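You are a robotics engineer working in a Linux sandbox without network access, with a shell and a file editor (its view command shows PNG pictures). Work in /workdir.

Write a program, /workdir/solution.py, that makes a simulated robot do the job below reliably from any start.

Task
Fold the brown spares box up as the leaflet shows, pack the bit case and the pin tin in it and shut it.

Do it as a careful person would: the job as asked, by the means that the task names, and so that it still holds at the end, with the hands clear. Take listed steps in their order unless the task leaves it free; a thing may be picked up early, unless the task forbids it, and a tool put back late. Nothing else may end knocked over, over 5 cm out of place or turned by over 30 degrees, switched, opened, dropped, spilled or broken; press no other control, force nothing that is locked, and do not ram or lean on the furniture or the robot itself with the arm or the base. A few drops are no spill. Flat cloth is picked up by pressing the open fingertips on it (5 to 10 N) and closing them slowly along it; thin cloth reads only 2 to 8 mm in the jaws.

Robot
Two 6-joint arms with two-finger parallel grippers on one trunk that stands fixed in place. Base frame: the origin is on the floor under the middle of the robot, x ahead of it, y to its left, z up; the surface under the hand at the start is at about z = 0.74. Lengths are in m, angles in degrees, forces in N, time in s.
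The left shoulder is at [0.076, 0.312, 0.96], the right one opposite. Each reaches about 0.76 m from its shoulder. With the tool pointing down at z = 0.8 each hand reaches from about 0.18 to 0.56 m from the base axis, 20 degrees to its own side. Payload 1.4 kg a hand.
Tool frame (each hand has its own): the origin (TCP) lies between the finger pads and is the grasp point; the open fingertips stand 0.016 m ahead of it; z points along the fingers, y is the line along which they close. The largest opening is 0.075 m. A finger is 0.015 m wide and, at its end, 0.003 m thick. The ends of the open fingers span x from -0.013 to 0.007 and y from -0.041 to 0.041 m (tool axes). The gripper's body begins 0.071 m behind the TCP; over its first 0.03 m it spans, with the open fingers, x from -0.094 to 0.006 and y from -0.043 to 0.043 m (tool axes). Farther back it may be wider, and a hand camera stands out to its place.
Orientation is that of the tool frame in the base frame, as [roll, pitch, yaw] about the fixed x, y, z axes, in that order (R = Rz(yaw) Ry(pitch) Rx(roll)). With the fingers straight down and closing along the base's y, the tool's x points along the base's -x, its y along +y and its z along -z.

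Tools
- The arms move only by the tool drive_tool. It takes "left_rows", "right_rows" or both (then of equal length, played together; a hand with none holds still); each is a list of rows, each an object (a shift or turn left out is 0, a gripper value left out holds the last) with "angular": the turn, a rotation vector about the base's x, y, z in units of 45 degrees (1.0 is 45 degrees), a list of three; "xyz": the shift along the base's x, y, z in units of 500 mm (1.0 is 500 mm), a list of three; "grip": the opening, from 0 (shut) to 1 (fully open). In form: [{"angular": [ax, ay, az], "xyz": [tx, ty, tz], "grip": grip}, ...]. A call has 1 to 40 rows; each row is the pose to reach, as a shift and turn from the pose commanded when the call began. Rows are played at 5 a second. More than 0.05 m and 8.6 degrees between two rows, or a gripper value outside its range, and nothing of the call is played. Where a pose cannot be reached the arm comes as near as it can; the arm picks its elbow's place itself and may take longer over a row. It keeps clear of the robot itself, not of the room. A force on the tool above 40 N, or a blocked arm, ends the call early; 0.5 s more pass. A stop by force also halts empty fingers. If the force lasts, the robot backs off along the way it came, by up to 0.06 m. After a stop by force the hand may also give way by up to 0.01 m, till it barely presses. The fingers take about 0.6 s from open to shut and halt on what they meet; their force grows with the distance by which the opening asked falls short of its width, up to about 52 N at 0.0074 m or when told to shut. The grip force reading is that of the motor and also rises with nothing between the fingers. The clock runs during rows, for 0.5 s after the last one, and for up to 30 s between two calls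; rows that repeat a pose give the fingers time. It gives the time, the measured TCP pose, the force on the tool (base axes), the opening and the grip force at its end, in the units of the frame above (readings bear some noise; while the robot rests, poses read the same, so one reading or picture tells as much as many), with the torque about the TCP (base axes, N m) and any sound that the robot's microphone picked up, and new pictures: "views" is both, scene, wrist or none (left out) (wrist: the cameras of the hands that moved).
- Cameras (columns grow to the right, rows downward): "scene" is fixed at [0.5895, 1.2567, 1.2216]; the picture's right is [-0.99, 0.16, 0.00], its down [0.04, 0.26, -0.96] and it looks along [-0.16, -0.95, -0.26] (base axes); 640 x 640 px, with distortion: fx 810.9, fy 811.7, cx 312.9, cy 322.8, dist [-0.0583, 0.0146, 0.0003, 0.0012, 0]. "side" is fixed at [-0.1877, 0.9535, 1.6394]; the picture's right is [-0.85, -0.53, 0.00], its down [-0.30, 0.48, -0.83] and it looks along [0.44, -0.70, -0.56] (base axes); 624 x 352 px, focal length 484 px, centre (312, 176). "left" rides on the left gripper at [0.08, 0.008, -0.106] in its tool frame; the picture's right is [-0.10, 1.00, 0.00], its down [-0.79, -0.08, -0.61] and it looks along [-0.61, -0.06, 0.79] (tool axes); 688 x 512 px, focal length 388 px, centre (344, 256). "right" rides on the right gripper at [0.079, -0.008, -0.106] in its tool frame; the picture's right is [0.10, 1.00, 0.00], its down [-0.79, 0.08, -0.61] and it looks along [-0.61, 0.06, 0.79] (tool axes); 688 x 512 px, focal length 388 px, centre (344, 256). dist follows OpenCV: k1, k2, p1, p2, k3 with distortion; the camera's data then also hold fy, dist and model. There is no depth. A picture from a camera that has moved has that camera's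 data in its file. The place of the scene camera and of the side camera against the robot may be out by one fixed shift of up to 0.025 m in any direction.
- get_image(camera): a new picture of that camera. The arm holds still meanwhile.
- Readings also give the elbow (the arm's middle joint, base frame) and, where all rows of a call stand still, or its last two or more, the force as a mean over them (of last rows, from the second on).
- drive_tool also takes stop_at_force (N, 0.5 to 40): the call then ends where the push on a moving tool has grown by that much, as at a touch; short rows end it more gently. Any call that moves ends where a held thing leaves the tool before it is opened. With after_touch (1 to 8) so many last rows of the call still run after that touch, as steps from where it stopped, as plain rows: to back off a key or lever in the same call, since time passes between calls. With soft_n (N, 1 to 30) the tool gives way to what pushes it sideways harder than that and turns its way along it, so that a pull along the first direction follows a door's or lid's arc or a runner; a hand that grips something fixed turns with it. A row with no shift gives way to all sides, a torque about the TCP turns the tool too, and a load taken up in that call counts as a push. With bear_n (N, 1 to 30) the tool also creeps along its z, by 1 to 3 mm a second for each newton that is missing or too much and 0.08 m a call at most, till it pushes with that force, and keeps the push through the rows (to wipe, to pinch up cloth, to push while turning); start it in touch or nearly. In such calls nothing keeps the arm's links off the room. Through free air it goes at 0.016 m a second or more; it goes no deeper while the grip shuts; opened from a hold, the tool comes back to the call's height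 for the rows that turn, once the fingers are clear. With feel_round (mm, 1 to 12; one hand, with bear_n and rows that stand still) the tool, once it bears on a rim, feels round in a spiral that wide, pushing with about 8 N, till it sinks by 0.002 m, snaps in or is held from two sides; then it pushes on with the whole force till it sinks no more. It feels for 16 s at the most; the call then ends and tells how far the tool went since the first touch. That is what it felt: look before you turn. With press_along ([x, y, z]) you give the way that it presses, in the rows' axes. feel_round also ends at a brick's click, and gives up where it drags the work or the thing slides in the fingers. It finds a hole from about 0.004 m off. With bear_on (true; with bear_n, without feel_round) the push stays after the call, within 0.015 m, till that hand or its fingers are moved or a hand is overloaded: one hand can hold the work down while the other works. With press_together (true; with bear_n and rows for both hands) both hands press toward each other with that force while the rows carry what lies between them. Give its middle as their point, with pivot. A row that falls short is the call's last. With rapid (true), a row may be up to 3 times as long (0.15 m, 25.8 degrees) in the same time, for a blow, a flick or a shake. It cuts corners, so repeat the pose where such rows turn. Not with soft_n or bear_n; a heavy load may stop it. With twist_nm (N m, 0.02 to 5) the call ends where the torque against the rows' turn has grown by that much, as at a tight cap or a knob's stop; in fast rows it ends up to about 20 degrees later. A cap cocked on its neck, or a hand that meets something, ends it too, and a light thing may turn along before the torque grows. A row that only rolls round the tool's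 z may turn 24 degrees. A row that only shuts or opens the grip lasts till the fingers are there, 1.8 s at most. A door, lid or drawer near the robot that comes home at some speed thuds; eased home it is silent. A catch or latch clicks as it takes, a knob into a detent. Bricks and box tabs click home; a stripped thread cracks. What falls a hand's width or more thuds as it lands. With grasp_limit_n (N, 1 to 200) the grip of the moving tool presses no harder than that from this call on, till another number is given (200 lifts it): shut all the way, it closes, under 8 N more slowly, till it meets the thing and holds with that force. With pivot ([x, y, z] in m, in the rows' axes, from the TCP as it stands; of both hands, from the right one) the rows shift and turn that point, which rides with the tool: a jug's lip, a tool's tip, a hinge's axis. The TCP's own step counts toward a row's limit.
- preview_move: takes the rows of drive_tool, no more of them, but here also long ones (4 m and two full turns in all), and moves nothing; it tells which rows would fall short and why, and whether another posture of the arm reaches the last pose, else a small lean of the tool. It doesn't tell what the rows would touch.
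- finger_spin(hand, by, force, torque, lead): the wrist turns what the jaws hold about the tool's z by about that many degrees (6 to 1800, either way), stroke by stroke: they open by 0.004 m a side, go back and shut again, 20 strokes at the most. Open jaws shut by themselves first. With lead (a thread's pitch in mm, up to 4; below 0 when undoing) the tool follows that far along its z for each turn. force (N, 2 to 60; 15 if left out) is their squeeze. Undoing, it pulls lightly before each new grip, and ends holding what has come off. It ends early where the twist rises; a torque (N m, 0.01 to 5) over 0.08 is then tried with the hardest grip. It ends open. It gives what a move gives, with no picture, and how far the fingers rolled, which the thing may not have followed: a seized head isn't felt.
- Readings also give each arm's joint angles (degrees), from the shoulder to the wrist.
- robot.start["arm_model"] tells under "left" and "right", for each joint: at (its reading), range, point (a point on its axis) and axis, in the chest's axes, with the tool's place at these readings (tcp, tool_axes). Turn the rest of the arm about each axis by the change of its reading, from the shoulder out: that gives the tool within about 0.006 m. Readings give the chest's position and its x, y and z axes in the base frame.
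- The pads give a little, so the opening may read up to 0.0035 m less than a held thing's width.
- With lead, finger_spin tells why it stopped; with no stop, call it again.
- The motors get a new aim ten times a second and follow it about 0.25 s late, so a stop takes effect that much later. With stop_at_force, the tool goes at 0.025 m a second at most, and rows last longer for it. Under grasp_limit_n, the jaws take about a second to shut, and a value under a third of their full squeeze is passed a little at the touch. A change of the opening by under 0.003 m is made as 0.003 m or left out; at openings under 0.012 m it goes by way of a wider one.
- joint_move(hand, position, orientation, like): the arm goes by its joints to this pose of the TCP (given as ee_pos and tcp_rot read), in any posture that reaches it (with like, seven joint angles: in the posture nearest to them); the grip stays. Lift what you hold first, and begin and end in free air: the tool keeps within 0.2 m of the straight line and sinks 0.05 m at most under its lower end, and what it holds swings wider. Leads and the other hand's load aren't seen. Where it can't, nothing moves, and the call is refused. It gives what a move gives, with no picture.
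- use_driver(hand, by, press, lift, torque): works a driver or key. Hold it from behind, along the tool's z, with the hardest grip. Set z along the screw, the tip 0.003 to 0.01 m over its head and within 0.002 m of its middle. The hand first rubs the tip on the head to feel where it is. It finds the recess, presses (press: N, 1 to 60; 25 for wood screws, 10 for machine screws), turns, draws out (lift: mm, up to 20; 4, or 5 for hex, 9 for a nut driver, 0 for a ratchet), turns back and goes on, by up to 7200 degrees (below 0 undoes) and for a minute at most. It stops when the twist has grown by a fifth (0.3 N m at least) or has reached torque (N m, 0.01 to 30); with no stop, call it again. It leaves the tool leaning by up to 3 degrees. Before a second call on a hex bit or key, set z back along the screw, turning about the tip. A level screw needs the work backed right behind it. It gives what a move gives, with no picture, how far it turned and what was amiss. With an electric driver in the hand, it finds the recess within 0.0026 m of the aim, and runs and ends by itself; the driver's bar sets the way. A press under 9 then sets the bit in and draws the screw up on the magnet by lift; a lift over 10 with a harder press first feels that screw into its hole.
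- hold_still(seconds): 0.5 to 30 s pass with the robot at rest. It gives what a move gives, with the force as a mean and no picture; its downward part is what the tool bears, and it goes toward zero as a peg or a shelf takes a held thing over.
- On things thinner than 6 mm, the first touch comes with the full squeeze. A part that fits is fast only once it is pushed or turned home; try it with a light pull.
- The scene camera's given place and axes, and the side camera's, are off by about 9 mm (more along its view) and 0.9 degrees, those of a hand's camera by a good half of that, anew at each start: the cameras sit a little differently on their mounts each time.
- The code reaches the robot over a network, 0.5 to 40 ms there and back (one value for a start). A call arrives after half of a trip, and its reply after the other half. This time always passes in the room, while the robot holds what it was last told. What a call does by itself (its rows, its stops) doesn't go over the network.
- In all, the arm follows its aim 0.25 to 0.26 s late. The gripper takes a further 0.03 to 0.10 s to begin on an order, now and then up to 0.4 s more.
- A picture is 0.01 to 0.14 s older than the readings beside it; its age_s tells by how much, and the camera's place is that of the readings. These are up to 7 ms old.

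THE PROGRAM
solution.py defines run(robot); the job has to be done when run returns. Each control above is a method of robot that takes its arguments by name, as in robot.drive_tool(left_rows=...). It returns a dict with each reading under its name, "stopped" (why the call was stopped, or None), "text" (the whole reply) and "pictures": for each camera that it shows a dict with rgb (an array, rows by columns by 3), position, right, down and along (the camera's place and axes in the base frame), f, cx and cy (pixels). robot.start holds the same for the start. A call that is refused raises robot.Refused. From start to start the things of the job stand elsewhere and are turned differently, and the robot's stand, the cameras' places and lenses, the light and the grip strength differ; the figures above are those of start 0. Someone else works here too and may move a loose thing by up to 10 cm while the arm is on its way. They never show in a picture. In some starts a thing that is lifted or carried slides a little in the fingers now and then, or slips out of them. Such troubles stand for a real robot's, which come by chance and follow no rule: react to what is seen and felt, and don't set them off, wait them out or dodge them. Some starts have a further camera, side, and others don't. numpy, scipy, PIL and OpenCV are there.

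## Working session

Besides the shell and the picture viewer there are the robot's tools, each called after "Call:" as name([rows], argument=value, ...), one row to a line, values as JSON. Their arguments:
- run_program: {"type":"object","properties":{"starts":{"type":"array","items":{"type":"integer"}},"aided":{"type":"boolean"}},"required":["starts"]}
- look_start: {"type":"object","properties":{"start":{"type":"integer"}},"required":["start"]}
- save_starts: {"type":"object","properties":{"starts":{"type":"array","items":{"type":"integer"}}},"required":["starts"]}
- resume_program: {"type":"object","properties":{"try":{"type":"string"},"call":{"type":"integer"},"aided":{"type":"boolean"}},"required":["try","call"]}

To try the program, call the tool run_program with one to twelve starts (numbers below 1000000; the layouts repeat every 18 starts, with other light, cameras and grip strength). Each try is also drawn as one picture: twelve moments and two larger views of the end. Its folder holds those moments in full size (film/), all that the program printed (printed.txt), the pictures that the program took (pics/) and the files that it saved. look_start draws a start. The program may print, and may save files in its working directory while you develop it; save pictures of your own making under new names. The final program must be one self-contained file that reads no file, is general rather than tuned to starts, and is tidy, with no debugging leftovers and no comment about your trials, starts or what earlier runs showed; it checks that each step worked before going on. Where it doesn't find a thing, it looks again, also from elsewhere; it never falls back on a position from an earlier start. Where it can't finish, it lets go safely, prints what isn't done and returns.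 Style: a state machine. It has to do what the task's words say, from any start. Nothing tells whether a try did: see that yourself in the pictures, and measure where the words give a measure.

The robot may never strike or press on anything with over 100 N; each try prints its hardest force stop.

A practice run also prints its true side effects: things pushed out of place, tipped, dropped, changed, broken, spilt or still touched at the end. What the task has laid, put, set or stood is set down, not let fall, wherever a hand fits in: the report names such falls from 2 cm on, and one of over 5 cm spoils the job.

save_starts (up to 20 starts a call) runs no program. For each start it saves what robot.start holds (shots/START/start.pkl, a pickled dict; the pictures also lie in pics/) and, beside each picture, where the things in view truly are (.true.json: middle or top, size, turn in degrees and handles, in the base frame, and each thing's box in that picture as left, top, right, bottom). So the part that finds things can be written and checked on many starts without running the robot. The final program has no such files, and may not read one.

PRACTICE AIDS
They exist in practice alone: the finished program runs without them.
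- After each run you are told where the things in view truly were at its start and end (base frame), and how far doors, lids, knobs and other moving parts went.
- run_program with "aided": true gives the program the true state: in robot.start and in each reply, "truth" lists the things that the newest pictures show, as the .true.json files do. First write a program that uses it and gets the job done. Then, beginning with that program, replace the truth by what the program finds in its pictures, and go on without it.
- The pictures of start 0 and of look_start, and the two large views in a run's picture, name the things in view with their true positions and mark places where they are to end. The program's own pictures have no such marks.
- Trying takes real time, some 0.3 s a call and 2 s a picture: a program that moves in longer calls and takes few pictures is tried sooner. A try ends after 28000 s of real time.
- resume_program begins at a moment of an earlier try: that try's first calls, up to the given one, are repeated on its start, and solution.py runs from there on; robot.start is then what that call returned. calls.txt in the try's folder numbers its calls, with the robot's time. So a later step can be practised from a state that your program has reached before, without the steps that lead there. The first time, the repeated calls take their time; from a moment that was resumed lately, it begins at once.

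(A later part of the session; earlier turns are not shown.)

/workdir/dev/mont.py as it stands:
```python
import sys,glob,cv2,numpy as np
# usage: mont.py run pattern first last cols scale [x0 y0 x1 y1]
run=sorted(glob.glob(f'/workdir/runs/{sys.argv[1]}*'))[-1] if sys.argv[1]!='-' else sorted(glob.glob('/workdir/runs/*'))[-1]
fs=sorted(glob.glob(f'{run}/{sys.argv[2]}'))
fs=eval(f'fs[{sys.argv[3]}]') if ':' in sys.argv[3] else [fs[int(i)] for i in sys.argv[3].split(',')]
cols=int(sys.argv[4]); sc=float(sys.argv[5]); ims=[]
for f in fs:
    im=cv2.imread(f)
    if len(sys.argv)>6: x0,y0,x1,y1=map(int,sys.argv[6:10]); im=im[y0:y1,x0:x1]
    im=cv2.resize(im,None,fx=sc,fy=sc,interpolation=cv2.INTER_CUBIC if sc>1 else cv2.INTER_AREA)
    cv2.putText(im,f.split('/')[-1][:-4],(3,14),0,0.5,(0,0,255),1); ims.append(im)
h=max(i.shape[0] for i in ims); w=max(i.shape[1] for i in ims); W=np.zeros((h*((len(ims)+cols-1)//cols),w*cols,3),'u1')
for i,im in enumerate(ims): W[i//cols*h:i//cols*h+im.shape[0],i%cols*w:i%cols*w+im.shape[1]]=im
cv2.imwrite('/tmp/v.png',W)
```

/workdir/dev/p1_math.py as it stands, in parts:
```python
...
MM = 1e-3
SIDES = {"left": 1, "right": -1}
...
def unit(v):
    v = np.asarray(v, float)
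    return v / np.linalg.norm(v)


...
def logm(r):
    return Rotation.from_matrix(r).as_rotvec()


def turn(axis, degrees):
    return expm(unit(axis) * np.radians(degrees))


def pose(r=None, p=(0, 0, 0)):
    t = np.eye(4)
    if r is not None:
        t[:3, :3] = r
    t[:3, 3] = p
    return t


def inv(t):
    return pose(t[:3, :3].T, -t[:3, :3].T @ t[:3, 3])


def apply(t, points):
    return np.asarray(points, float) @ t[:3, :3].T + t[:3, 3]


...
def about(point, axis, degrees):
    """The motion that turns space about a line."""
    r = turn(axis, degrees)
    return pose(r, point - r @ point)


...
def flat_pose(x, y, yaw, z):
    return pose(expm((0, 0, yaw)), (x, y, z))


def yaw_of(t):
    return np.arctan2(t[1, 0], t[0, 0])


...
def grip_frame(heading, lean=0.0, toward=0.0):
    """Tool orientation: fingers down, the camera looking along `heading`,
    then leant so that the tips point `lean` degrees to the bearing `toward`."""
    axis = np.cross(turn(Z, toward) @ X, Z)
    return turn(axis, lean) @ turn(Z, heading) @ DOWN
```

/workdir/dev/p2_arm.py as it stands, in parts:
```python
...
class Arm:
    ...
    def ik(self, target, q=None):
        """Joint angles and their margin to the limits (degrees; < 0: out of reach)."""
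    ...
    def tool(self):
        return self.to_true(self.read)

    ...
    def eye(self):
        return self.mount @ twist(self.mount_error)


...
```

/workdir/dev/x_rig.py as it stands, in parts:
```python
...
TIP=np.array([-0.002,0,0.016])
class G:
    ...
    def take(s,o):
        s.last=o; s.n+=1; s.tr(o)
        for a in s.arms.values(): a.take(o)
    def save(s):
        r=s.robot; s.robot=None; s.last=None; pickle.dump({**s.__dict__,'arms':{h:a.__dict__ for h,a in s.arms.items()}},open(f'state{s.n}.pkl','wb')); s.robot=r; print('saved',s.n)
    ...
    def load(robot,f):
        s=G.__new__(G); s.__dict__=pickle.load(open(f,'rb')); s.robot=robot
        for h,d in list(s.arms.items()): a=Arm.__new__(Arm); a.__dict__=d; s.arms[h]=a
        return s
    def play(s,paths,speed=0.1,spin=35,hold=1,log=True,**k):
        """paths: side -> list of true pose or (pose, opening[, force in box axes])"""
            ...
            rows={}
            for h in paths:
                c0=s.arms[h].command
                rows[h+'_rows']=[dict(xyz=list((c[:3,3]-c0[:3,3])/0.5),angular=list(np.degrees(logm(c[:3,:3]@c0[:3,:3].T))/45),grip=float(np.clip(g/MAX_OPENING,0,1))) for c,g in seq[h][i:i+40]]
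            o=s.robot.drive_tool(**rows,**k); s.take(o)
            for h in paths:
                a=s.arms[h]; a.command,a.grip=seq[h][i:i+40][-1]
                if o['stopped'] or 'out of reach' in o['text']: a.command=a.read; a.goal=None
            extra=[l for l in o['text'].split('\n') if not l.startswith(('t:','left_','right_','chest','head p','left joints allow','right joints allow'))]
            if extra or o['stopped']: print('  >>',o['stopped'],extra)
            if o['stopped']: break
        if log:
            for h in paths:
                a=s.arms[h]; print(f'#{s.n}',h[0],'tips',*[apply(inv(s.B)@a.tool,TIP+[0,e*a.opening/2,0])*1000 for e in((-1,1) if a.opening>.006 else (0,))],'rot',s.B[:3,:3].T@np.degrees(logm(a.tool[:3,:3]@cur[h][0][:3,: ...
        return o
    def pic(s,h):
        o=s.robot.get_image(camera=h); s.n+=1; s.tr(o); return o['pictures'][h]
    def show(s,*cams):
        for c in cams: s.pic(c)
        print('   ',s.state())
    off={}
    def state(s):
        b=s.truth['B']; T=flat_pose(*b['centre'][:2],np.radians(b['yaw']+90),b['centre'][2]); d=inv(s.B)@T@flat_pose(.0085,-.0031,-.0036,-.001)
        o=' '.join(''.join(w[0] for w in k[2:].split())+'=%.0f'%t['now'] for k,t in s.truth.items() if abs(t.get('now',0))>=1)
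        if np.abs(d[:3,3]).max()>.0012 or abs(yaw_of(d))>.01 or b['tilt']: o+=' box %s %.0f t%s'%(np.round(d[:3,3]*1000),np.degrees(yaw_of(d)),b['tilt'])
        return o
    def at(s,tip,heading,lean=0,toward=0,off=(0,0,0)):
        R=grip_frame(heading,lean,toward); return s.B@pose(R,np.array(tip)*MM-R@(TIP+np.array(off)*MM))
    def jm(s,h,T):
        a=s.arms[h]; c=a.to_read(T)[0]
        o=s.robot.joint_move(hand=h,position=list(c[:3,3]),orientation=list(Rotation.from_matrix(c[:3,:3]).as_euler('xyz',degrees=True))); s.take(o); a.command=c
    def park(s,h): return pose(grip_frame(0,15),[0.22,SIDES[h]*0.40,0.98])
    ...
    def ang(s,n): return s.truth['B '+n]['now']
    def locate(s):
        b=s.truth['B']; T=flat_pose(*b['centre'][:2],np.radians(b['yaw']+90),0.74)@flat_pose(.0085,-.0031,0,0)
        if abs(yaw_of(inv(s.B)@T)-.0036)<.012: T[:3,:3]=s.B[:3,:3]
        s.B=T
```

View /tmp/v.png

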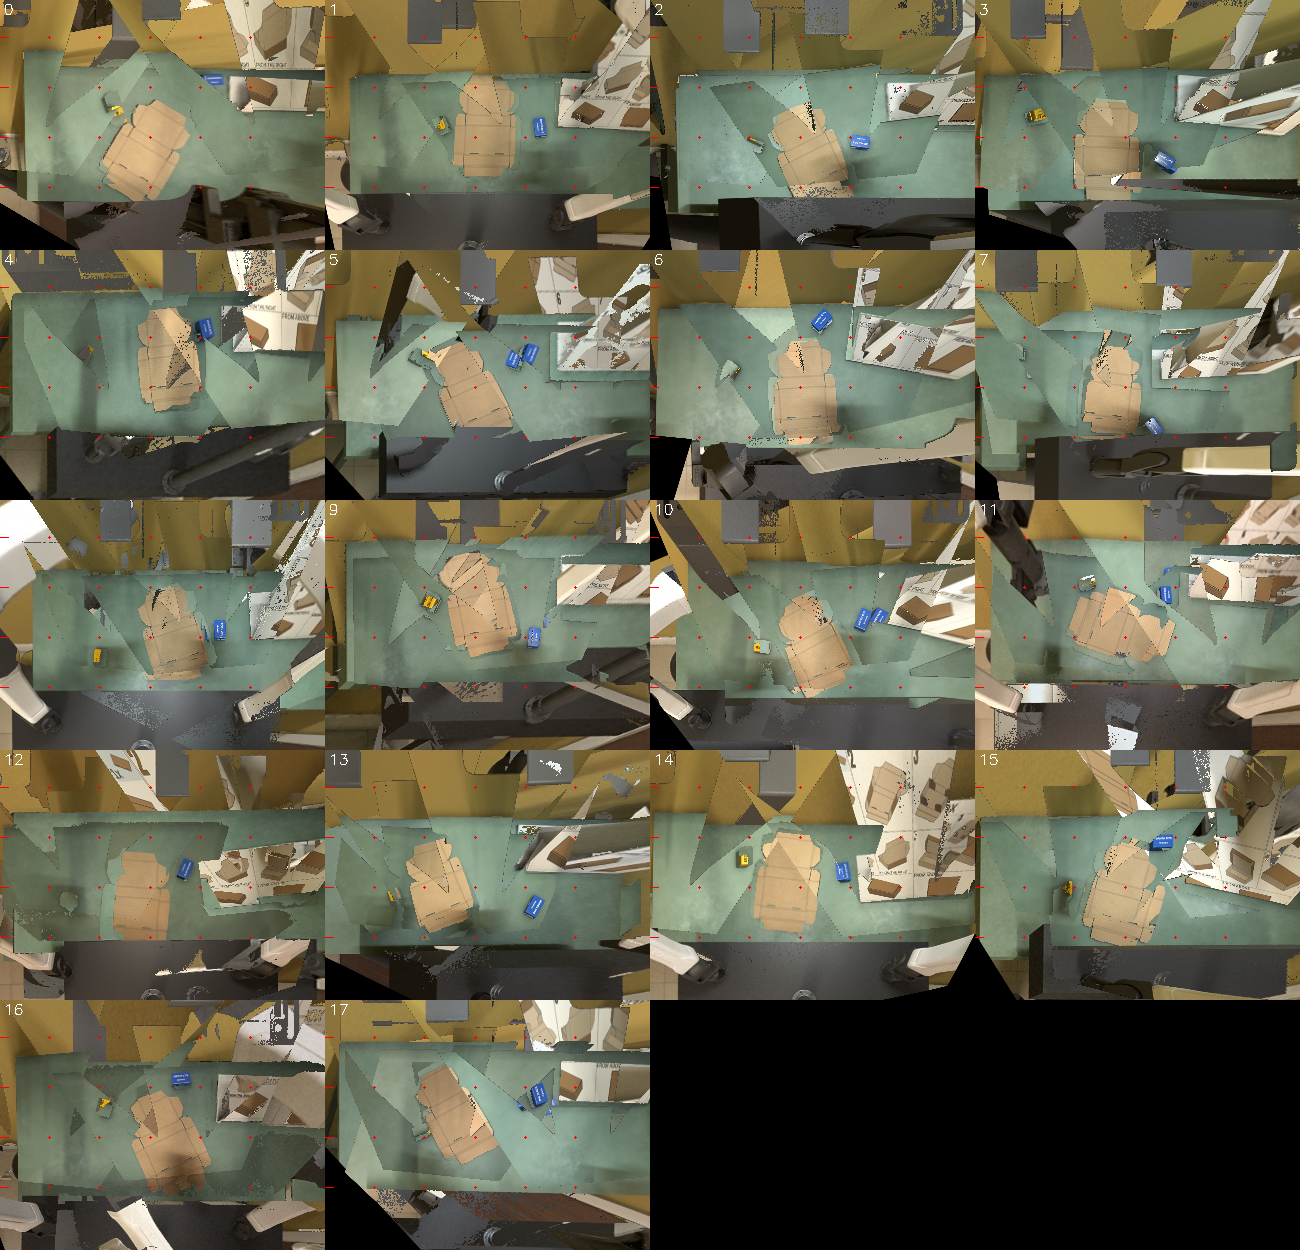

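```bash
cd /workdir; python3 - <<'EOF'
s=open('dev/x_rig.py').read()
i=s.index("    def locate(s):")
s=s[:i]+'''    def locate(s):
        b=s.truth['B']; yaw=np.radians(b['yaw']+90)
        s.B=flat_pose(*b['centre'][:2],yaw,0.74); s.B[:2,3]+=[.0083,-.0036]
    def hold(s,h,u,v,f=18,**k):
        e=SIDES[h]; return lambda z,F=None:(s.at((u,v,z),-e*k.get('head',25),k.get('lean',22),-e*k.get('to',65)),0,(0,0,0) if F is None else F)
    def side(s,h,u,v,z,lean=35,to=80,head=0):
        e=SIDES[h]; return s.at((u,e*v,z),head*e,lean,-e*to)
    def wait(s,t): s.take(s.robot.hold_still(seconds=t)); print('  wait',t,s.state())
'''
s=s.replace("d=inv(s.B)@T@flat_pose(.0085,-.0031,-.0036,-.001)","T[:3,3]+=[.0083,-.0036,-.001]; d=inv(s.B)@T")
s=s.replace("s.truth.items() if abs(t.get('now',0))>=1)","sorted(s.truth.items()) if abs(t.get('now',0))>=2 and (round(t['now'])!=s.seen.get(k) or full))\n        s.seen={k:round(t.get('now',0)) for k,t in s.truth.items()}")
s=s.replace("def state(s):","seen={}\n    def state(s,full=False):").replace("print('   ',s.state())","print('   ',s.state(True))")
s=s.replace("if np.abs(d[:3,3]).max()>.0012 or","if np.abs(d[:3,3]).max()>.0022 or")
s=s.replace("""'rot',s.B[:3,:3].T@np.degrees(logm(a.tool[:3,:3]@cur[h][0][:3,:3].T)),'F',s.B[:3,:3].T@a.force,""","""'F',np.round(s.B[:3,:3].T@a.force).astype(int),""")
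s=s.replace("*1000 for e in((-1,1)","*1000 for e in((-1,1)")
open('dev/x_rig.py','w').write(s)
EOF
cat > dev/steps.py <<'EOF'
OTHER={'left':'right','right':'left'}
def move_item(g,h,name,to,yaw_to=0):
    t=g.truth[name]; c=np.array(t['centre'][:2])+[.0083,-.0036]; yaw=(t['yaw']+90)%180-90
    def T(p,yaw,z): R=grip_frame(yaw,8,yaw); return pose(R,np.r_[p,.74+z]-R@TIP)
    g.play({h:[(T(c,yaw,.08),.07),T(c,yaw,.004)]},speed=.2,spin=40,log=False)
    g.play({h:[(None,.03)]},grasp_limit_n=25,hold=4)
    g.play({h:[T(c,yaw,.05),T(to,yaw_to,.05),T(to,yaw_to,.004)]},speed=.15,hold=2)
    g.play({h:[(None,.07),T(to,yaw_to,.09)]},grasp_limit_n=200,log=False)
def drag(g,goal,f=6):
    def P(h,B,z): 
        e=SIDES[h]; R=grip_frame(-e*15,15,-e*50); return pose(R,apply(B,[0,e*.112,z])-R@TIP)
    g.play({h:[(P(h,g.B,.07),0),P(h,g.B,.015)] for h in SIDES},speed=.2,log=False)
    g.play({h:[P(h,g.B,.003),(P(h,g.B,.003),0,(0,0,-f))] for h in SIDES},speed=.05)
    d=[apply(goal,[0,e*.112,0])-apply(g.B,[0,e*.112,0]) for e in (1,-1)]
    g.play({h:[(P(h,goal,.003),0,g.B[:3,:3].T@(unit(x)*f*.5)+[0,0,-f])] for h,x in zip(SIDES,d)},speed=.05)
    g.play({h:[P(h,goal,.003),P(h,goal,.06)] for h in SIDES},speed=.1,log=False)
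def pinch_lift(g,h,top=24,press=22,grip=15):
    e=SIDES[h]; vi=66; F=(0,0,-press)
    def P(vi,z,th,w):
        R=turn(X,e*th)@grip_frame(0,8,0); off=np.array([.003,-e*w/2*MM,0]); g.off={h:off}
        return g.B@pose(R,np.array([0,e*vi,z])*MM-R@(TIP+off))
    g.play({h:[(P(vi-2,60,-2,75),.075),P(vi-2,15,-2,75)]},speed=.15,log=False)
    g.play({h:[P(vi-2,3,-2,75),(P(vi-2,3,-2,75),.075,F)]},speed=.05)
    g.play({h:[(P(vi,3,-2,68),.055,F)]},speed=.05,grasp_limit_n=grip,hold=3)
    w0=g.arms[h].opening*1000; d0=w0-43.5; path=[]
    for a in np.arange(4,60,4):
        d=np.array([d0+43.5*np.cos(np.radians(a)),43.5*np.sin(np.radians(a))-1.5]); w=np.hypot(*d); th=np.degrees(np.arctan2(d[1],d[0]))
        if th>top: break
        path.append((P(vi,3,th,w),.05,F)); last=th
    g.play({h:path},speed=.08,spin=25,hold=3)
    g.play({h:[(P(vi,3,last,75),.075),P(vi,50,10,75)]},speed=.1,grasp_limit_n=200); g.off={}
def fold_side(g,h,wait=4):
    o=OTHER[h]; e=SIDES[h]; H=g.hold(o,0,e*5); L=lambda v,z:g.side(h,0,v,z)
    g.play({h:[(g.side(h,0,130,70,15),0),L(152,25)],o:[H(80),H(20)]},speed=.2,log=False)
    g.play({o:[H(3),H(3,(0,0,-18))],h:[L(148,3),L(148,3)]},speed=.06,log=False)
    g.play({h:[(L(146,0),0,(0,0,-2)),(L(122,0),0,(0,-2*e,-2))]},speed=.05)
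    def arc(a,r=30,f=5):
        a=np.radians(a); return (L(91.5+r*np.cos(a)+3*np.sin(a),1.5+r*np.sin(a)-3*np.cos(a)),0,(0,-e*f*np.sin(a),f*np.cos(a)))
    g.play({h:[arc(a) for a in range(15,136,8)]+[arc(138)]},speed=.05,hold=5*wait)
    g.play({h:[arc(a,f=0) for a in range(135,55,-15)]+[L(120,60)]},speed=.1)
EOF
cat > dev/b.sh <<'EOF'
cat /workdir/dev/p1_math.py /workdir/dev/p2_arm.py /workdir/dev/x_rig.py /workdir/dev/steps.py /workdir/dev/e.py > /workdir/solution.py
EOF
cat > dev/e.py <<'EOF'
def run(robot):
    g=G.load(robot,'/workdir/runs/004_start1/state35.pkl'); g.locate()
    move_item(g,'left','pin tin',(.30,.33))
    goal=flat_pose(.375,.05,0,.74)
    for i in range(2):
        drag(g,goal); g.show('scene'); g.locate(); print(g.B[:3,3]*1000,np.degrees(yaw_of(g.B)))
    g.play({'right':[g.park('right')]},speed=.2,log=False); g.save()
    pinch_lift(g,'left'); g.locate(); fold_side(g,'left'); g.locate()
    g.play({'left':[g.side('left',0,170,130,15)],'right':[g.hold('right',0,5)(70)]},speed=.15,log=False)
    pinch_lift(g,'right'); g.locate(); fold_side(g,'right'); g.show('scene'); g.locate(); g.save()
EOF
sh dev/b.sh
```

```text
(no output)
```

Call:
resume_program(try="004_start1", call=35, aided=true)

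```text
start 1: the program ran to its end; ended at 148 s after 37 calls; force stops 1, the hardest at 40 N; side effects: none; picture: runs/018_start1/film.png
truly, at the start (base frame, m): brown spares box middle [0.407, -0.049, 0.741], turned -94.0 degrees; bit case middle [0.448, -0.266, 0.749], turned -175.0 degrees; brown spares box inside top [0.409, -0.049, 0.743], turned -94.0 degrees; pin tin middle [0.47, 0.129, 0.749], turned 23.0 degrees; brown spares box right front ear middle [0.315, -0.157, 0.741], turned to -0.0 degrees (shut 90.0, open 0.0); brown spares box right side middle [0.4, -0.162, 0.741], turned to 0.0 degrees (shut 90.0, open 0.0); brown spares box right back ear middle [0.482, -0.167, 0.741], turned to 0.0 degrees (shut 90.0, open 0.0); brown spares box front wall middle [0.324, -0.044, 0.741], turned to -0.0 degrees (shut 90.0, open 0.0); brown spares box wall top middle [0.299, -0.042, 0.741], turned to -0.0 degrees (shut 90.0, open 0.0); brown spares box inner wall middle [0.275, -0.041, 0.741], turned to 0.0 degrees (shut 90.0, open 0.0); brown spares box back wall middle [0.49, -0.055, 0.741], turned to -0.0 degrees (shut 90.0, open 0.0); brown spares box right lid wing middle [0.564, -0.162, 0.741], turned to 0.0 degrees (shut 90.0, open 0.0); brown spares box left front ear middle [0.329, 0.069, 0.741], turned to -0.0 degrees (shut 90.0, open 0.0); brown spares box lid middle [0.568, -0.06, 0.741], turned to -0.0 degrees (shut 90.0, open 0.0); brown spares box left side middle [0.414, 0.064, 0.741], turned to 0.0 degrees (shut 90.0, open 0.0); box leaflet middle [0.533, -0.546, 0.873], turned -94.0 degrees
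truly, at the end (base frame, m): brown spares box middle [0.362, 0.043, 0.742], turned -90.0 degrees; bit case middle [0.448, -0.266, 0.749], turned -175.0 degrees; brown spares box inside top [0.363, 0.043, 0.743], turned -90.0 degrees; pin tin middle [0.29, 0.331, 0.749], turned 0.0 degrees; brown spares box right side middle [0.362, -0.07, 0.742], turned to 0.2 degrees (shut 90.0, open 0.0); brown spares box front wall middle [0.278, 0.043, 0.742], turned to -0.0 degrees (shut 90.0, open 0.0); brown spares box back wall middle [0.445, 0.044, 0.741], turned to 0.0 degrees (shut 90.0, open 0.0); brown spares box left side middle [0.361, 0.14, 0.763], turned to 76.3 degrees (shut 90.0, open 0.0); brown spares box right front ear middle [0.277, -0.07, 0.742], turned to 0.2 degrees (shut 90.0, open 0.0); brown spares box wall top middle [0.254, 0.042, 0.742], turned to -0.0 degrees (shut 90.0, open 0.0); brown spares box right back ear middle [0.445, -0.069, 0.742], turned to 0.3 degrees (shut 90.0, open 0.0); brown spares box left front ear middle [0.276, 0.139, 0.762], turned to 0.0 degrees (shut 90.0, open 0.0); brown spares box left back ear middle [0.444, 0.14, 0.762], turned to -0.1 degrees (shut 90.0, open 0.0); brown spares box inner wall middle [0.229, 0.042, 0.742], turned to -0.0 degrees (shut 90.0, open 0.0); brown spares box lid middle [0.523, 0.044, 0.742], turned to 0.0 degrees (shut 90.0, open 0.0); brown spares box right lid wing middle [0.526, -0.059, 0.742], turned to 0.0 degrees (shut 90.0, open 0.0)
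truly, parts that move: brown spares box right front ear turns from 90 (shut) to 0 (open) degrees: -0 at the start, -0 to 0.2 on the way, 0.2 at the end; brown spares box right side turns from 90 (shut) to 0 (open) degrees: 0 at the start, -0.1 to 0.2 on the way, 0.2 at the end; brown spares box right back ear turns from 90 (shut) to 0 (open) degrees: 0 at the start, 0 to 0.3 on the way, 0.3 at the end; brown spares box front wall turns from 90 (shut) to 0 (open) degrees: -0 at the start, -0 to 0.1 on the way, -0 at the end; brown spares box wall top turns from 90 (shut) to 0 (open) degrees: -0 at the start, -0 to -0 on the way, -0 at the end; brown spares box inner wall turns from 90 (shut) to 0 (open) degrees: 0 at the start, 0 to 0 on the way, -0 at the end; brown spares box back wall turns from 90 (shut) to 0 (open) degrees: -0 at the start, -0 to 0.3 on the way, 0 at the end; brown spares box right lid wing turns from 90 (shut) to 0 (open) degrees: 0 at the start, 0 to 0 on the way, 0 at the end
#37 l tips [ 60.9 164.7   5.3] [ 41.9 201.8   5.2] F [1 0 1] w 41.6 gf 21 
#38 l tips [-139.9  353.3    4.3] [-142.8  394.8    4.4] F [0 0 1] w 41.6 gf 21 
#41 l tips [ -0.7 114.6   3.3] F [0 0 6] w 0.0 gf 42 
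#41 r tips [   1.2 -113.6    3.5] F [0 0 5] w 0.0 gf 42 
#42 l tips [-55.2 210.6   2.3] F [ 2 -2  5] w 0.0 gf 42  box [-39.  79.   0.] 3 t0
#42 r tips [-38.5 -15.6   4.7] F [ 2 -2  5] w 0.0 gf 42  box [-39.  79.   0.] 3 t0
     box [-39.  79.   1.] 3 t0
[382.3  29.4 740. ] -1.0
#46 l tips [ -0.7 114.3   3. ] F [1 0 4] w 0.0 gf 42 
#46 r tips [   0.6 -111.9    4.1] F [1 1 6] w 0.0 gf 42 
#47 l tips [ -8.7 133.3   2.4] F [ 2 -2  6] w 0.0 gf 41  box [-5. 15.  0.] 1 t0
#47 r tips [-11.1 -86.9   4.6] F [-3 -4  7] w 0.0 gf 41  box [-5. 15.  0.] 1 t0
     box [-5. 15.  1.] 1 t0
[377.3  44.4 740. ] 0.0
saved 50
#52 l tips [ 1.  69.5  0.7] [  0.9 144.3  -0.6] F [ 1  0 22] w 74.9 gf 0 
#53 l tips [ 0.1 69.3  0.8] [  0.1 137.6  -0.5] F [ 0  0 19] w 68.3 gf 13 
#54 l tips [ 0.2 68.   2.4] [  0.3 126.6  25.5] F [ 1  1 22] w 63.0 gf 10 ls=38
#55 l tips [ 2.4 65.8 48.3] [  2.4 139.5  61.6] F [0 0 1] w 74.9 gf 0 ls=15
#58 l tips [ -0.5 130.2  -0.1] F [0 8 4] w 0.0 gf 42 ls=14
#59 l tips [-0.9 71.2 23.2] F [0 2 3] w 0.0 gf 42 ls=134
#60 l tips [ -2.9 120.6  57.2] F [ 0 -1  0] w 0.0 gf 42 ls=76
#63 r tips [   0.9 -141.     1.7] [  0.2 -66.5   1.2] F [-2  4 21] w 74.5 gf 0  box [-7. -7.  0.] 0 t0
#64 r tips [   0.9 -136.5    1.7] [  0.3 -73.9   1.2] F [ 1  1 21] w 62.6 gf 7  box [-7. -7.  0.] 0 t0
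#65 r tips [   0.3 -117.8   23.6] [  0.1 -70.6   3.2] F [ 0  0 22] w 51.4 gf 0  box [-7. -7.  0.] 0 t0
#66 r tips [   3.6 -138.6   62.3] [  3.7 -65.2  49.3] F [1 1 0] w 74.5 gf 0  box [-7. -7.  0.] 0 t0
  >> stopped in row 5 (right hand): the force on the tool passed its limit at 40 N (the readings are from after the stop); the commanded pose is now the measured one ['stops so far: 1, the hardest at 40 N', 'stopped in row 5 (right hand): the force on the tool passed its limit at 40 N (the readings are from after the stop); the commanded pose is now the measured one']
#69 r tips [   1.8 -132.9    4.9] F [0 0 0] w 0.0 gf 0 
  >> None ['stops so far: 1, the hardest at 40 N']
#70 r tips [ -5.6 -68.6  17.5] F [1 0 0] w 0.0 gf 0 
  >> None ['stops so far: 1, the hardest at 40 N']
#71 r tips [  -3.5 -121.    53.5] F [ 0  0 -2] w 0.0 gf 0 
    ls=76
saved 72
```

```bash
cd /workdir; cat > dev/p3_box.py <<'EOF'


# ---------------------------------------------------------------- the box
# Box frame: u toward the lid, v to the left, z up from the table; mm on the flat blank.

CARD = 3.0


def mirrored(half):
    return half + [(u, -v) for u, v in half[::-1]]


def blank():
    """Panel name -> (parent, point on the crease, axis of the crease, outline)."""
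    panels = {
        "base": (None, None, None, mirrored([(-61.5, 91.5), (61.5, 91.5)])),
        "front": ("base", (-61.5, 0), Y, mirrored([(-104.6, 93.2), (-61.5, 93.2)])),
        "top": ("front", (-104.6, 0), Y, mirrored([(-111.3, 89.0), (-104.6, 89.4)])),
        "inner": ("top", (-111.3, 0), Y, mirrored([(-152.4, 33), (-155.4, 35), (-155.4, 66), (-152.4, 68),
                                                   (-152.4, 86.3), (-111.3, 89.0)])),
        "back": ("base", (61.5, 0), -Y, mirrored([(61.5, 91.8), (104.5, 91.8)])),
        "lid": ("back", (104.5, 0), -Y, mirrored([(104.5, 87.3), (218, 87.6)])),
        "flap": ("lid", (218, 0), -Y, mirrored([(218, 82.5), (253.1, 70.6)])),
    }
    for side, e in SIDES.items():
        for name, parent, point, axis, outline in (
                (" side", "base", (0, 91.5), e * X, [(-58.2, 91.5), (-58.2, 135), (58.2, 135), (58.2, 91.5)]),
                (" front ear", side + " side", (-58.2, 0), Y,
                 [(-58.2, 95.1), (-114, 95.1), (-114, 123), (-93.8, 133.1), (-58.2, 133.1)]),
                (" back ear", side + " side", (58.2, 0), -Y,
                 [(58.2, 133), (89, 133), (108.9, 122.9), (108.9, 95), (58.2, 95)]),
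                (" wing", "lid", (0, 87), e * X, [(110.6, 87), (112.6, 94.4), (118, 102.2), (129.4, 111.6),
                                                  (149.2, 122.3), (197.8, 122.3), (211.3, 87)])):
            panels[side + name] = (parent, (point[0], e * point[1]), axis, [(u, e * v) for u, v in outline][::e])
    return panels


PANELS = blank()
CREASES = [name for name in PANELS if name != "base"]


def panel_pose(name, angles):
    """The motion (m) that takes a panel from the flat blank to where the creases put it."""
    parent, point, axis, _ = PANELS[name]
    if parent is None:
        return np.eye(4)
    return panel_pose(parent, angles) @ about(np.r_[point, CARD / 2] * MM, axis, angles.get(name, 0))
EOF
cat > dev/b.sh <<'EOF'
cd /workdir/dev; cat p1_math.py p2_arm.py p3_box.py x_rig.py steps.py e.py > /workdir/solution.py
EOF
python3 - <<'EOF'
s=open('/workdir/dev/x_rig.py').read()
s+='''    NAMES={'front':'front wall','top':'wall top','inner':'inner wall','back':'back wall','flap':'lid flap','left wing':'left lid wing','right wing':'right lid wing'}
    def angles(s): return {n:s.truth.get('B '+s.NAMES.get(n,n),{}).get('now',0) for n in CREASES}
    def on(s,name,p,**a):
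        A=s.angles(); A.update({k.replace('_',' '):v for k,v in a.items()}); T=panel_pose(name,A); return apply(T,np.array(p)*MM)/MM,T[:3,2]
    def lift(s,*hs,by=.07):
        s.play({h:[s.arms[h].goal[0],pose(p=(0,0,.01))@s.arms[h].goal[0],pose(p=(0,0,by))@s.arms[h].goal[0]] for h in hs},speed=.12,log=False)
'''
open('/workdir/dev/x_rig.py','w').write(s)
s=open('/workdir/dev/steps.py').read()
s=s.replace("P(vi-2,60,-2,75),.075),P(vi-2,15,-2,75)","P(vi-2,70,-2,75),.075),P(vi-2,15,-5,75)").replace("[P(vi-2,3,-2,75),(P(vi-2,3,-2,75),.075,F)]","[P(vi-2,4,-5,75),(P(vi-2,3,-5,75),.075,F)]").replace("(P(vi,3,-2,68),.055,F)","(P(vi,3,-4,68),.055,F)")
s=s.replace("[(P(vi,3,last,75),.075),P(vi,50,10,75)]","[(P(vi,3,last,75),.075,F),P(vi,3,last,75),P(vi,10,last,75),P(vi,50,10,75)]")
s+='''
def fold_ear(g,h,end,wait=3):
    e=SIDES[h]; k={'front':-1,'back':1}[end]; name=f'{h} {end} ear'
    def P(a,f=0,dz=0,r=36):
        p,n=g.on(name,(k*(58.2+r),e*108,-7),**{name:a})
        return (g.at(p+[0,0,dz],e*k*45,12,-e*45),0,n*f)
    a0=-45 if k<0 else -25
    g.play({h:[P(a0,dz=60),P(a0)]},speed=.15,log=False)
    g.play({h:[P(a,3*(a>0)) for a in list(range(a0,136,12))+[138]]},speed=.07,hold=5*wait)
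    g.play({h:[P(a) for a in range(135,44,-15)]+[P(45,dz=60)]},speed=.12)
def press(g,h,u,v,f=18,**k):
    H=g.hold(h,u,v,**k); g.play({h:[H(80),H(15)]},speed=.2,log=False); g.play({h:[H(3),H(3,(0,0,-f))]},speed=.06,log=False)
'''
open('/workdir/dev/steps.py','w').write(s)
EOF
cat > dev/e.py <<'EOF'
def run(robot):
    g=G.load(robot,'/workdir/runs/018_start1/state72.pkl'); g.locate()
    g.lift('left'); g.play({'left':[g.side('left',0,170,130,15)]},speed=.2,log=False); g.locate()
    pinch_lift(g,'right'); g.locate()
    if g.ang('right side')<8: return
    fold_side(g,'right'); g.lift('left'); g.locate(); g.save()
    for h in ('right','left'):
        o=OTHER[h]; g.play({h:[g.side(h,0,150,110,15)]},speed=.2,log=False); press(g,o,0,SIDES[o]*50)
        fold_ear(g,h,'front'); fold_ear(g,h,'back'); g.lift(o); g.pic(h); g.locate()
    g.show('scene'); g.save()
EOF
sh dev/b.sh
```

```text
(no output)
```

Call:
resume_program(try="018_start1", call=72, aided=true)

```text
start 1: the program ran to its end; ended at 166 s after 7 calls; force stops 0; side effects: none; picture: runs/019_start1/film.png
truly, at the start (base frame, m): brown spares box middle [0.407, -0.049, 0.741], turned -94.0 degrees; bit case middle [0.448, -0.266, 0.749], turned -175.0 degrees; brown spares box inside top [0.409, -0.049, 0.743], turned -94.0 degrees; pin tin middle [0.47, 0.129, 0.749], turned 23.0 degrees; brown spares box right front ear middle [0.315, -0.157, 0.741], turned to -0.0 degrees (shut 90.0, open 0.0); brown spares box right side middle [0.4, -0.162, 0.741], turned to 0.0 degrees (shut 90.0, open 0.0); brown spares box right back ear middle [0.482, -0.167, 0.741], turned to 0.0 degrees (shut 90.0, open 0.0); brown spares box front wall middle [0.324, -0.044, 0.741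], turned to -0.0 degrees (shut 90.0, open 0.0); brown spares box wall top middle [0.299, -0.042, 0.741], turned to -0.0 degrees (shut 90.0, open 0.0); brown spares box inner wall middle [0.275, -0.041, 0.741], turned to 0.0 degrees (shut 90.0, open 0.0); brown spares box back wall middle [0.49, -0.055, 0.741], turned to -0.0 degrees (shut 90.0, open 0.0); brown spares box right lid wing middle [0.564, -0.162, 0.741], turned to 0.0 degrees (shut 90.0, open 0.0); brown spares box left front ear middle [0.329, 0.069, 0.741], turned to -0.0 degrees (shut 90.0, open 0.0); brown spares box lid middle [0.568, -0.06, 0.741], turned to -0.0 degrees (shut 90.0, open 0.0); brown spares box left side middle [0.414, 0.064, 0.741], turned to 0.0 degrees (shut 90.0, open 0.0); box leaflet middle [0.533, -0.546, 0.873], turned -94.0 degrees
truly, at the end (base frame, m): brown spares box middle [0.36, 0.049, 0.742], turned -90.0 degrees; bit case middle [0.448, -0.266, 0.749], turned -175.0 degrees; brown spares box inside top [0.362, 0.049, 0.743], turned -90.0 degrees; pin tin middle [0.29, 0.332, 0.749], turned 0.0 degrees; brown spares box right side middle [0.361, -0.064, 0.742], turned to 0.1 degrees (shut 90.0, open 0.0); brown spares box right front ear middle [0.275, -0.064, 0.742], turned to 0.2 degrees (shut 90.0, open 0.0); brown spares box right back ear middle [0.443, -0.064, 0.742], turned to 0.3 degrees (shut 90.0, open 0.0); brown spares box front wall middle [0.277, 0.049, 0.742], turned to 0.1 degrees (shut 90.0, open 0.0); brown spares box back wall middle [0.443, 0.049, 0.742], turned to -0.0 degrees (shut 90.0, open 0.0); brown spares box left side middle [0.36, 0.146, 0.763], turned to 76.2 degrees (shut 90.0, open 0.0); brown spares box wall top middle [0.252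, 0.049, 0.742], turned to -0.0 degrees (shut 90.0, open 0.0); brown spares box left front ear middle [0.274, 0.145, 0.762], turned to 0.0 degrees (shut 90.0, open 0.0); brown spares box inner wall middle [0.228, 0.048, 0.742], turned to -0.0 degrees (shut 90.0, open 0.0); brown spares box left back ear middle [0.442, 0.146, 0.762], turned to -0.1 degrees (shut 90.0, open 0.0); brown spares box right lid wing middle [0.524, -0.053, 0.742], turned to 0.1 degrees (shut 90.0, open 0.0); brown spares box lid middle [0.521, 0.05, 0.742], turned to -0.0 degrees (shut 90.0, open 0.0)
truly, parts that move: brown spares box right front ear turns from 90 (shut) to 0 (open) degrees: -0 at the start, -0 to 0.2 on the way, 0.2 at the end; brown spares box right side turns from 90 (shut) to 0 (open) degrees: 0 at the start, -0.2 to 0.1 on the way, 0.1 at the end; brown spares box right back ear turns from 90 (shut) to 0 (open) degrees: 0 at the start, 0 to 0.3 on the way, 0.3 at the end; brown spares box front wall turns from 90 (shut) to 0 (open) degrees: -0 at the start, -0 to 0.1 on the way, 0.1 at the end; brown spares box wall top turns from 90 (shut) to 0 (open) degrees: -0 at the start, -0 to -0 on the way, -0 at the end; brown spares box inner wall turns from 90 (shut) to 0 (open) degrees: 0 at the start, 0 to 0 on the way, -0 at the end; brown spares box back wall turns from 90 (shut) to 0 (open) degrees: -0 at the start, -0 to 0.2 on the way, -0 at the end; brown spares box right lid wing turns from 90 (shut) to 0 (open) degrees: 0 at the start, 0 to 0.1 on the way, 0.1 at the end
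#76 r tips [  -3.3 -127.4    0.7] [ -4.4 -53.    3.6] F [-1  5 27] w 74.5 gf 0 
#77 r tips [  -3.6 -126.2    0.8] [ -4.5 -69.2   0.9] F [ 1  3 26] w 57.0 gf 4 
#78 r tips [  -3.2 -109.5   23.5] [ -4.3 -64.6   3.1] F [ 1 -2 24] w 49.3 gf 0 
#79 r tips [  -1.7 -125.7   54.4] [ -2.3 -52.4  41.5] F [ 0  1 -1] w 74.5 gf 0
```

```bash
cd /workdir; python3 - <<'EOF'
s=open('dev/e.py').read()
s=s.replace("    pinch_lift(g,'right')","    g.jm('right',g.at((0,-100,100),0,8,0)); g.arms['right'].goal=None\n    pinch_lift(g,'right')")
open('dev/e.py','w').write(s)
EOF
sh dev/b.sh
```

```text
(no output)
```

Call:
resume_program(try="018_start1", call=72, aided=true)

```text
start 1: the program ran to its end; ended at 259 s after 37 calls; force stops 2, the hardest at 40 N; side effects: none; picture: runs/020_start1/film.png
truly, at the start (base frame, m): brown spares box middle [0.407, -0.049, 0.741], turned -94.0 degrees; bit case middle [0.448, -0.266, 0.749], turned -175.0 degrees; brown spares box inside top [0.409, -0.049, 0.743], turned -94.0 degrees; pin tin middle [0.47, 0.129, 0.749], turned 23.0 degrees; brown spares box right front ear middle [0.315, -0.157, 0.741], turned to -0.0 degrees (shut 90.0, open 0.0); brown spares box right side middle [0.4, -0.162, 0.741], turned to 0.0 degrees (shut 90.0, open 0.0); brown spares box right back ear middle [0.482, -0.167, 0.741], turned to 0.0 degrees (shut 90.0, open 0.0); brown spares box front wall middle [0.324, -0.044, 0.741], turned to -0.0 degrees (shut 90.0, open 0.0); brown spares box wall top middle [0.299, -0.042, 0.741], turned to -0.0 degrees (shut 90.0, open 0.0); brown spares box inner wall middle [0.275, -0.041, 0.741], turned to 0.0 degrees (shut 90.0, open 0.0); brown spares box back wall middle [0.49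, -0.055, 0.741], turned to -0.0 degrees (shut 90.0, open 0.0); brown spares box right lid wing middle [0.564, -0.162, 0.741], turned to 0.0 degrees (shut 90.0, open 0.0); brown spares box left front ear middle [0.329, 0.069, 0.741], turned to -0.0 degrees (shut 90.0, open 0.0); brown spares box lid middle [0.568, -0.06, 0.741], turned to -0.0 degrees (shut 90.0, open 0.0); brown spares box left side middle [0.414, 0.064, 0.741], turned to 0.0 degrees (shut 90.0, open 0.0); box leaflet middle [0.533, -0.546, 0.873], turned -94.0 degrees
truly, at the end (base frame, m): brown spares box middle [0.37, 0.074, 0.741], turned -92.0 degrees; bit case middle [0.448, -0.266, 0.749], turned -175.0 degrees; brown spares box inside top [0.371, 0.074, 0.743], turned -92.0 degrees; pin tin middle [0.29, 0.332, 0.749], turned 0.0 degrees; brown spares box right side middle [0.366, -0.038, 0.747], turned to 15.2 degrees (shut 90.0, open 0.0); brown spares box right front ear middle [0.281, -0.036, 0.747], turned to -0.0 degrees (shut 90.0, open 0.0); brown spares box right back ear middle [0.449, -0.041, 0.747], turned to -0.8 degrees (shut 90.0, open 0.0); brown spares box front wall middle [0.286, 0.077, 0.742], turned to 0.4 degrees (shut 90.0, open 0.0); brown spares box back wall middle [0.453, 0.071, 0.742], turned to 0.0 degrees (shut 90.0, open 0.0); brown spares box left back ear middle [0.455, 0.168, 0.762], turned to -0.1 degrees (shut 90.0, open 0.0); brown spares box wall top middle [0.261, 0.077, 0.742], turned to -0.0 degrees (shut 90.0, open 0.0); brown spares box lid middle [0.531, 0.069, 0.742], turned to -0.0 degrees (shut 90.0, open 0.0); brown spares box left lid wing middle [0.537, 0.172, 0.742], turned to 0.1 degrees (shut 90.0, open 0.0); brown spares box inner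 wall middle [0.237, 0.078, 0.742], turned to -0.0 degrees (shut 90.0, open 0.0); brown spares box left side middle [0.373, 0.171, 0.763], turned to 76.0 degrees (shut 90.0, open 0.0); brown spares box lid flap middle [0.604, 0.067, 0.742], turned to -0.0 degrees (shut 90.0, open 0.0)
truly, parts that move: brown spares box right front ear turns from 90 (shut) to 0 (open) degrees: -0 at the start, -0.7 to 0.2 on the way, -0 at the end; brown spares box right side turns from 90 (shut) to 0 (open) degrees: 0 at the start, 0 to 69.4 on the way, 15.2 at the end; brown spares box right back ear turns from 90 (shut) to 0 (open) degrees: 0 at the start, -0.8 to 0.6 on the way, -0.8 at the end; brown spares box front wall turns from 90 (shut) to 0 (open) degrees: -0 at the start, -0 to 0.4 on the way, 0.4 at the end; brown spares box wall top turns from 90 (shut) to 0 (open) degrees: -0 at the start, -0 to -0 on the way, -0 at the end; brown spares box inner wall turns from 90 (shut) to 0 (open) degrees: 0 at the start, 0 to 0 on the way, -0 at the end; brown spares box back wall turns from 90 (shut) to 0 (open) degrees: -0 at the start, -0 to 0.6 on the way, 0 at the end; brown spares box right lid wing turns from 90 (shut) to 0 (open) degrees: 0 at the start, 0 to 0.8 on the way, 0.8 at the end
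ed in row 5 (right hand): the force on the tool passed its limit at 40 N (the readings are from after the stop); the commanded pose is now the measured one']
#83 r tips [   0.4 -134.2    4.5] F [-1  0  1] w 0.0 gf 0 rs=16 box [1. 4. 0.] -1 t0
  >> None ['stops so far: 1, the hardest at 40 N']
#84 r tips [ -2.1 -83.5  12.7] F [ 0 -3  2] w 0.0 gf 0 rs=69 box [ 1. 15.  0.] 0 t0
  >> None ['stops so far: 1, the hardest at 40 N']
#85 r tips [  -3.4 -122.9   53.3] F [ 0  0 -2] w 0.0 gf 0 rs=37 box [ 1. 15.  0.] 0 t0
  >> None ['stops so far: 1, the hardest at 40 N']
saved 86
  >> None ['stops so far: 1, the hardest at 40 N']
  >> None ['stops so far: 1, the hardest at 40 N']
  >> None ['stops so far: 1, the hardest at 40 N']
  >> None ['stops so far: 1, the hardest at 40 N']
  >> None ['stops so far: 1, the hardest at 40 N']
#91 r tips [ -26.7 -108.2   30. ] F [-2  0  0] w 0.0 gf 0 rs=16 box [ 8. 14.  1.] -6 t0
  >> None ['stops so far: 1, the hardest at 40 N']
#92 r tips [ -90.6 -106.    78.7] F [ 0 -1  0] w 0.0 gf 0  box [ 8. 14.  1.] -6 t0
  >> stopped in row 16 (right hand): the force on the tool passed its limit at 40 N (the readings are from after the stop); the commanded pose is now the measured one ['stops so far: 2, the hardest at 40 N', 'stopped in row 16 (right hand): the force on the tool passed its limit at 40 N (the readings are from after the stop); the commanded pose is now the measured one']
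  >> None ['stops so far: 2, the hardest at 40 N']
#94 r tips [  13.8 -115.4   18. ] F [1 1 0] w 0.0 gf 0 rs=15 box [ 9. 15.  0.] -3 t0
  >> None ['stops so far: 2, the hardest at 40 N']
#95 r tips [  88.2 -103.6   79.2] F [0 0 0] w 0.0 gf 0  box [ 9. 15.  0.] -3 t0
  >> None ['stops so far: 2, the hardest at 40 N']
  >> None ['stops so far: 2, the hardest at 40 N']
  >> None ['stops so far: 2, the hardest at 40 N']
  >> None ['stops so far: 2, the hardest at 40 N']
  >> None ['stops so far: 2, the hardest at 40 N']
  >> None ['stops so far: 2, the hardest at 40 N']
#102 l tips [18.1 29.9 71.2] F [0 0 0] w 0.0 gf 41 
  >> None ['stops so far: 2, the hardest at 40 N']
#103 l tips [-47.6  32.  123.6] F [0 0 0] w 0.0 gf 41 
  >> None ['stops so far: 2, the hardest at 40 N']
  >> None ['stops so far: 2, the hardest at 40 N']
#105 l tips [62.2 37.2 59.2] F [ 0 -1 -1] w 0.0 gf 41 
  >> None ['stops so far: 2, the hardest at 40 N']
#106 l tips [135.2  34.6 123.2] F [-1  0  0] w 0.0 gf 42 
  >> None ['stops so far: 2, the hardest at 40 N']
    ls=76 rs=15
saved 109
```

```bash
cd /workdir; head -8 runs/020_start1/printed.txt | cut -c1-200; sed -n 78,86p runs/020_start1/calls.txt | cut -c1-300; python3 dev/mont.py - 'film/*' 2,3,4,5 2 0.9
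```

```text
#77 r tips [   0.1 -143.    -1.1] [ -0.5 -68.8   1.4] F [ 0  4 22] w 74.2 gf 0 
#78 r tips [   2.1 -140.3   -0.3] [  1.8 -72.8   1.5] F [ 0  1 22] w 67.5 gf 9  box [ 0. -3.  0.] 1 t0
#79 r tips [   1.3 -127.1   26.2] [  0.8 -72.4   3.5] F [ 2  1 22] w 59.2 gf 10 rs=38 box [ 0. -3.  0.] 1 t0
#80 r tips [   2.4 -139.9   61.4] [  2.2 -66.2  48.1] F [0 1 0] w 74.9 gf 0 rs=14 box [ 0. -3.  0.] 1 t0
  >> stopped in row 5 (right hand): the force on the tool passed its limit at 40 N (the readings are from after the stop); the commanded pose is now the measured one ['stops so far: 1, the hardest at 
#83 r tips [   0.4 -134.2    4.5] F [-1  0  1] w 0.0 gf 0 rs=16 box [1. 4. 0.] -1 t0
  >> None ['stops so far: 1, the hardest at 40 N']
#84 r tips [ -2.1 -83.5  12.7] F [ 0 -3  2] w 0.0 gf 0 rs=69 box [ 1. 15.  0.] 0 t0
78 160.7 s drive_tool
79 163.8 s drive_tool
80 167.1 s drive_tool
81 169.5 s drive_tool
82 172.2 s drive_tool
83 173.6 s drive_tool
84 181.7 s drive_tool
85 184.3 s drive_tool
86 187.4 s drive_tool
```

View /tmp/v.png

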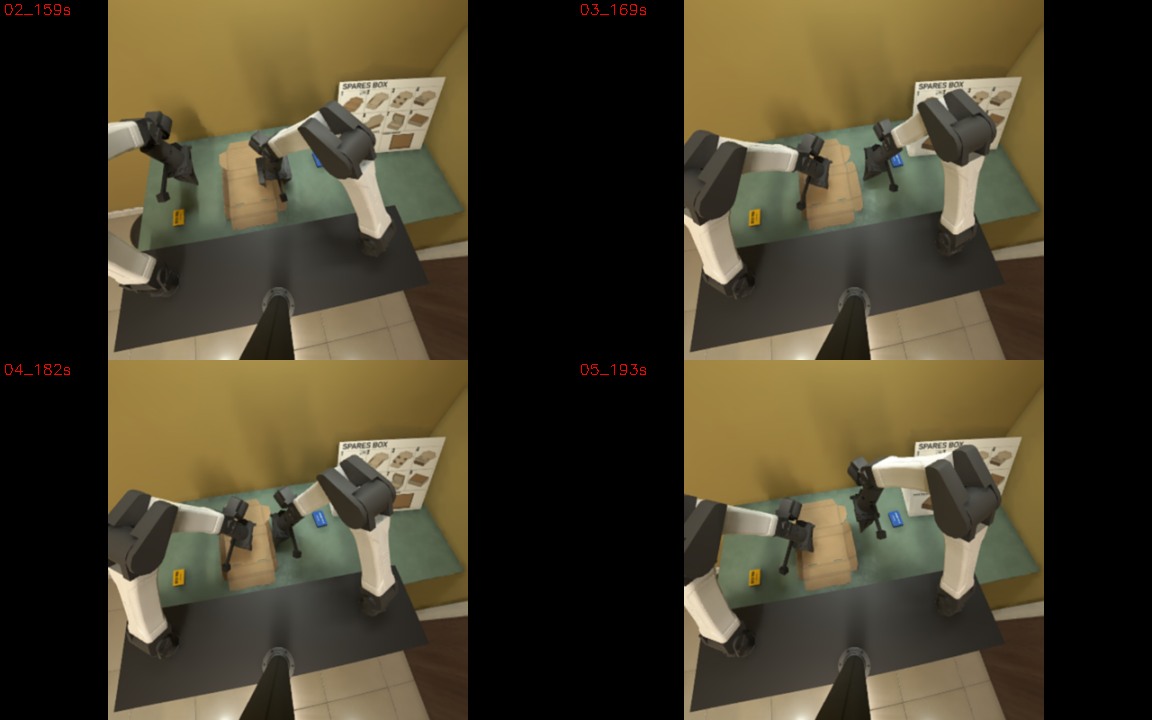

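```bash
cd /workdir; sed -i "s/'left joints allow','right joints allow'))/'left joints allow','right joints allow','stops so far','stopped in'))/" dev/x_rig.py
cat > dev/e.py <<'EOF'
def run(robot):
    g=G.load(robot,'/workdir/runs/004_start1/state35.pkl'); rng=np.random.default_rng(0); log=[]
    for i in range(36):
        if i%6==0: base={h:(rng.uniform(.28,.42),e*rng.uniform(.1,.2),rng.uniform(.84,.9),rng.uniform(-40,40),rng.uniform(15,30),-e*rng.uniform(0,70)) for h,e in SIDES.items()}
        T={h:[pose(turn(rng.normal(size=3),rng.uniform(0,6))@grip_frame(*b[3:]),np.array(b[:3])+rng.normal(size=3)*.012)] for h,b in base.items()}
        before={h:a.ik(a.read,a.q)[0] for h,a in g.arms.items()}
        g.play(T,speed=[.05,.15][i%2] if i%6 else .2,hold=i%3,log=False)
        log.append({h:(before[h],a.ik(a.command,a.q)[0],a.ik(a.read,a.q)[0]) for h,a in g.arms.items()})
    pickle.dump(log,open('fr.pkl','wb'))
EOF
sh dev/b.sh
```

```text
(no output)
```

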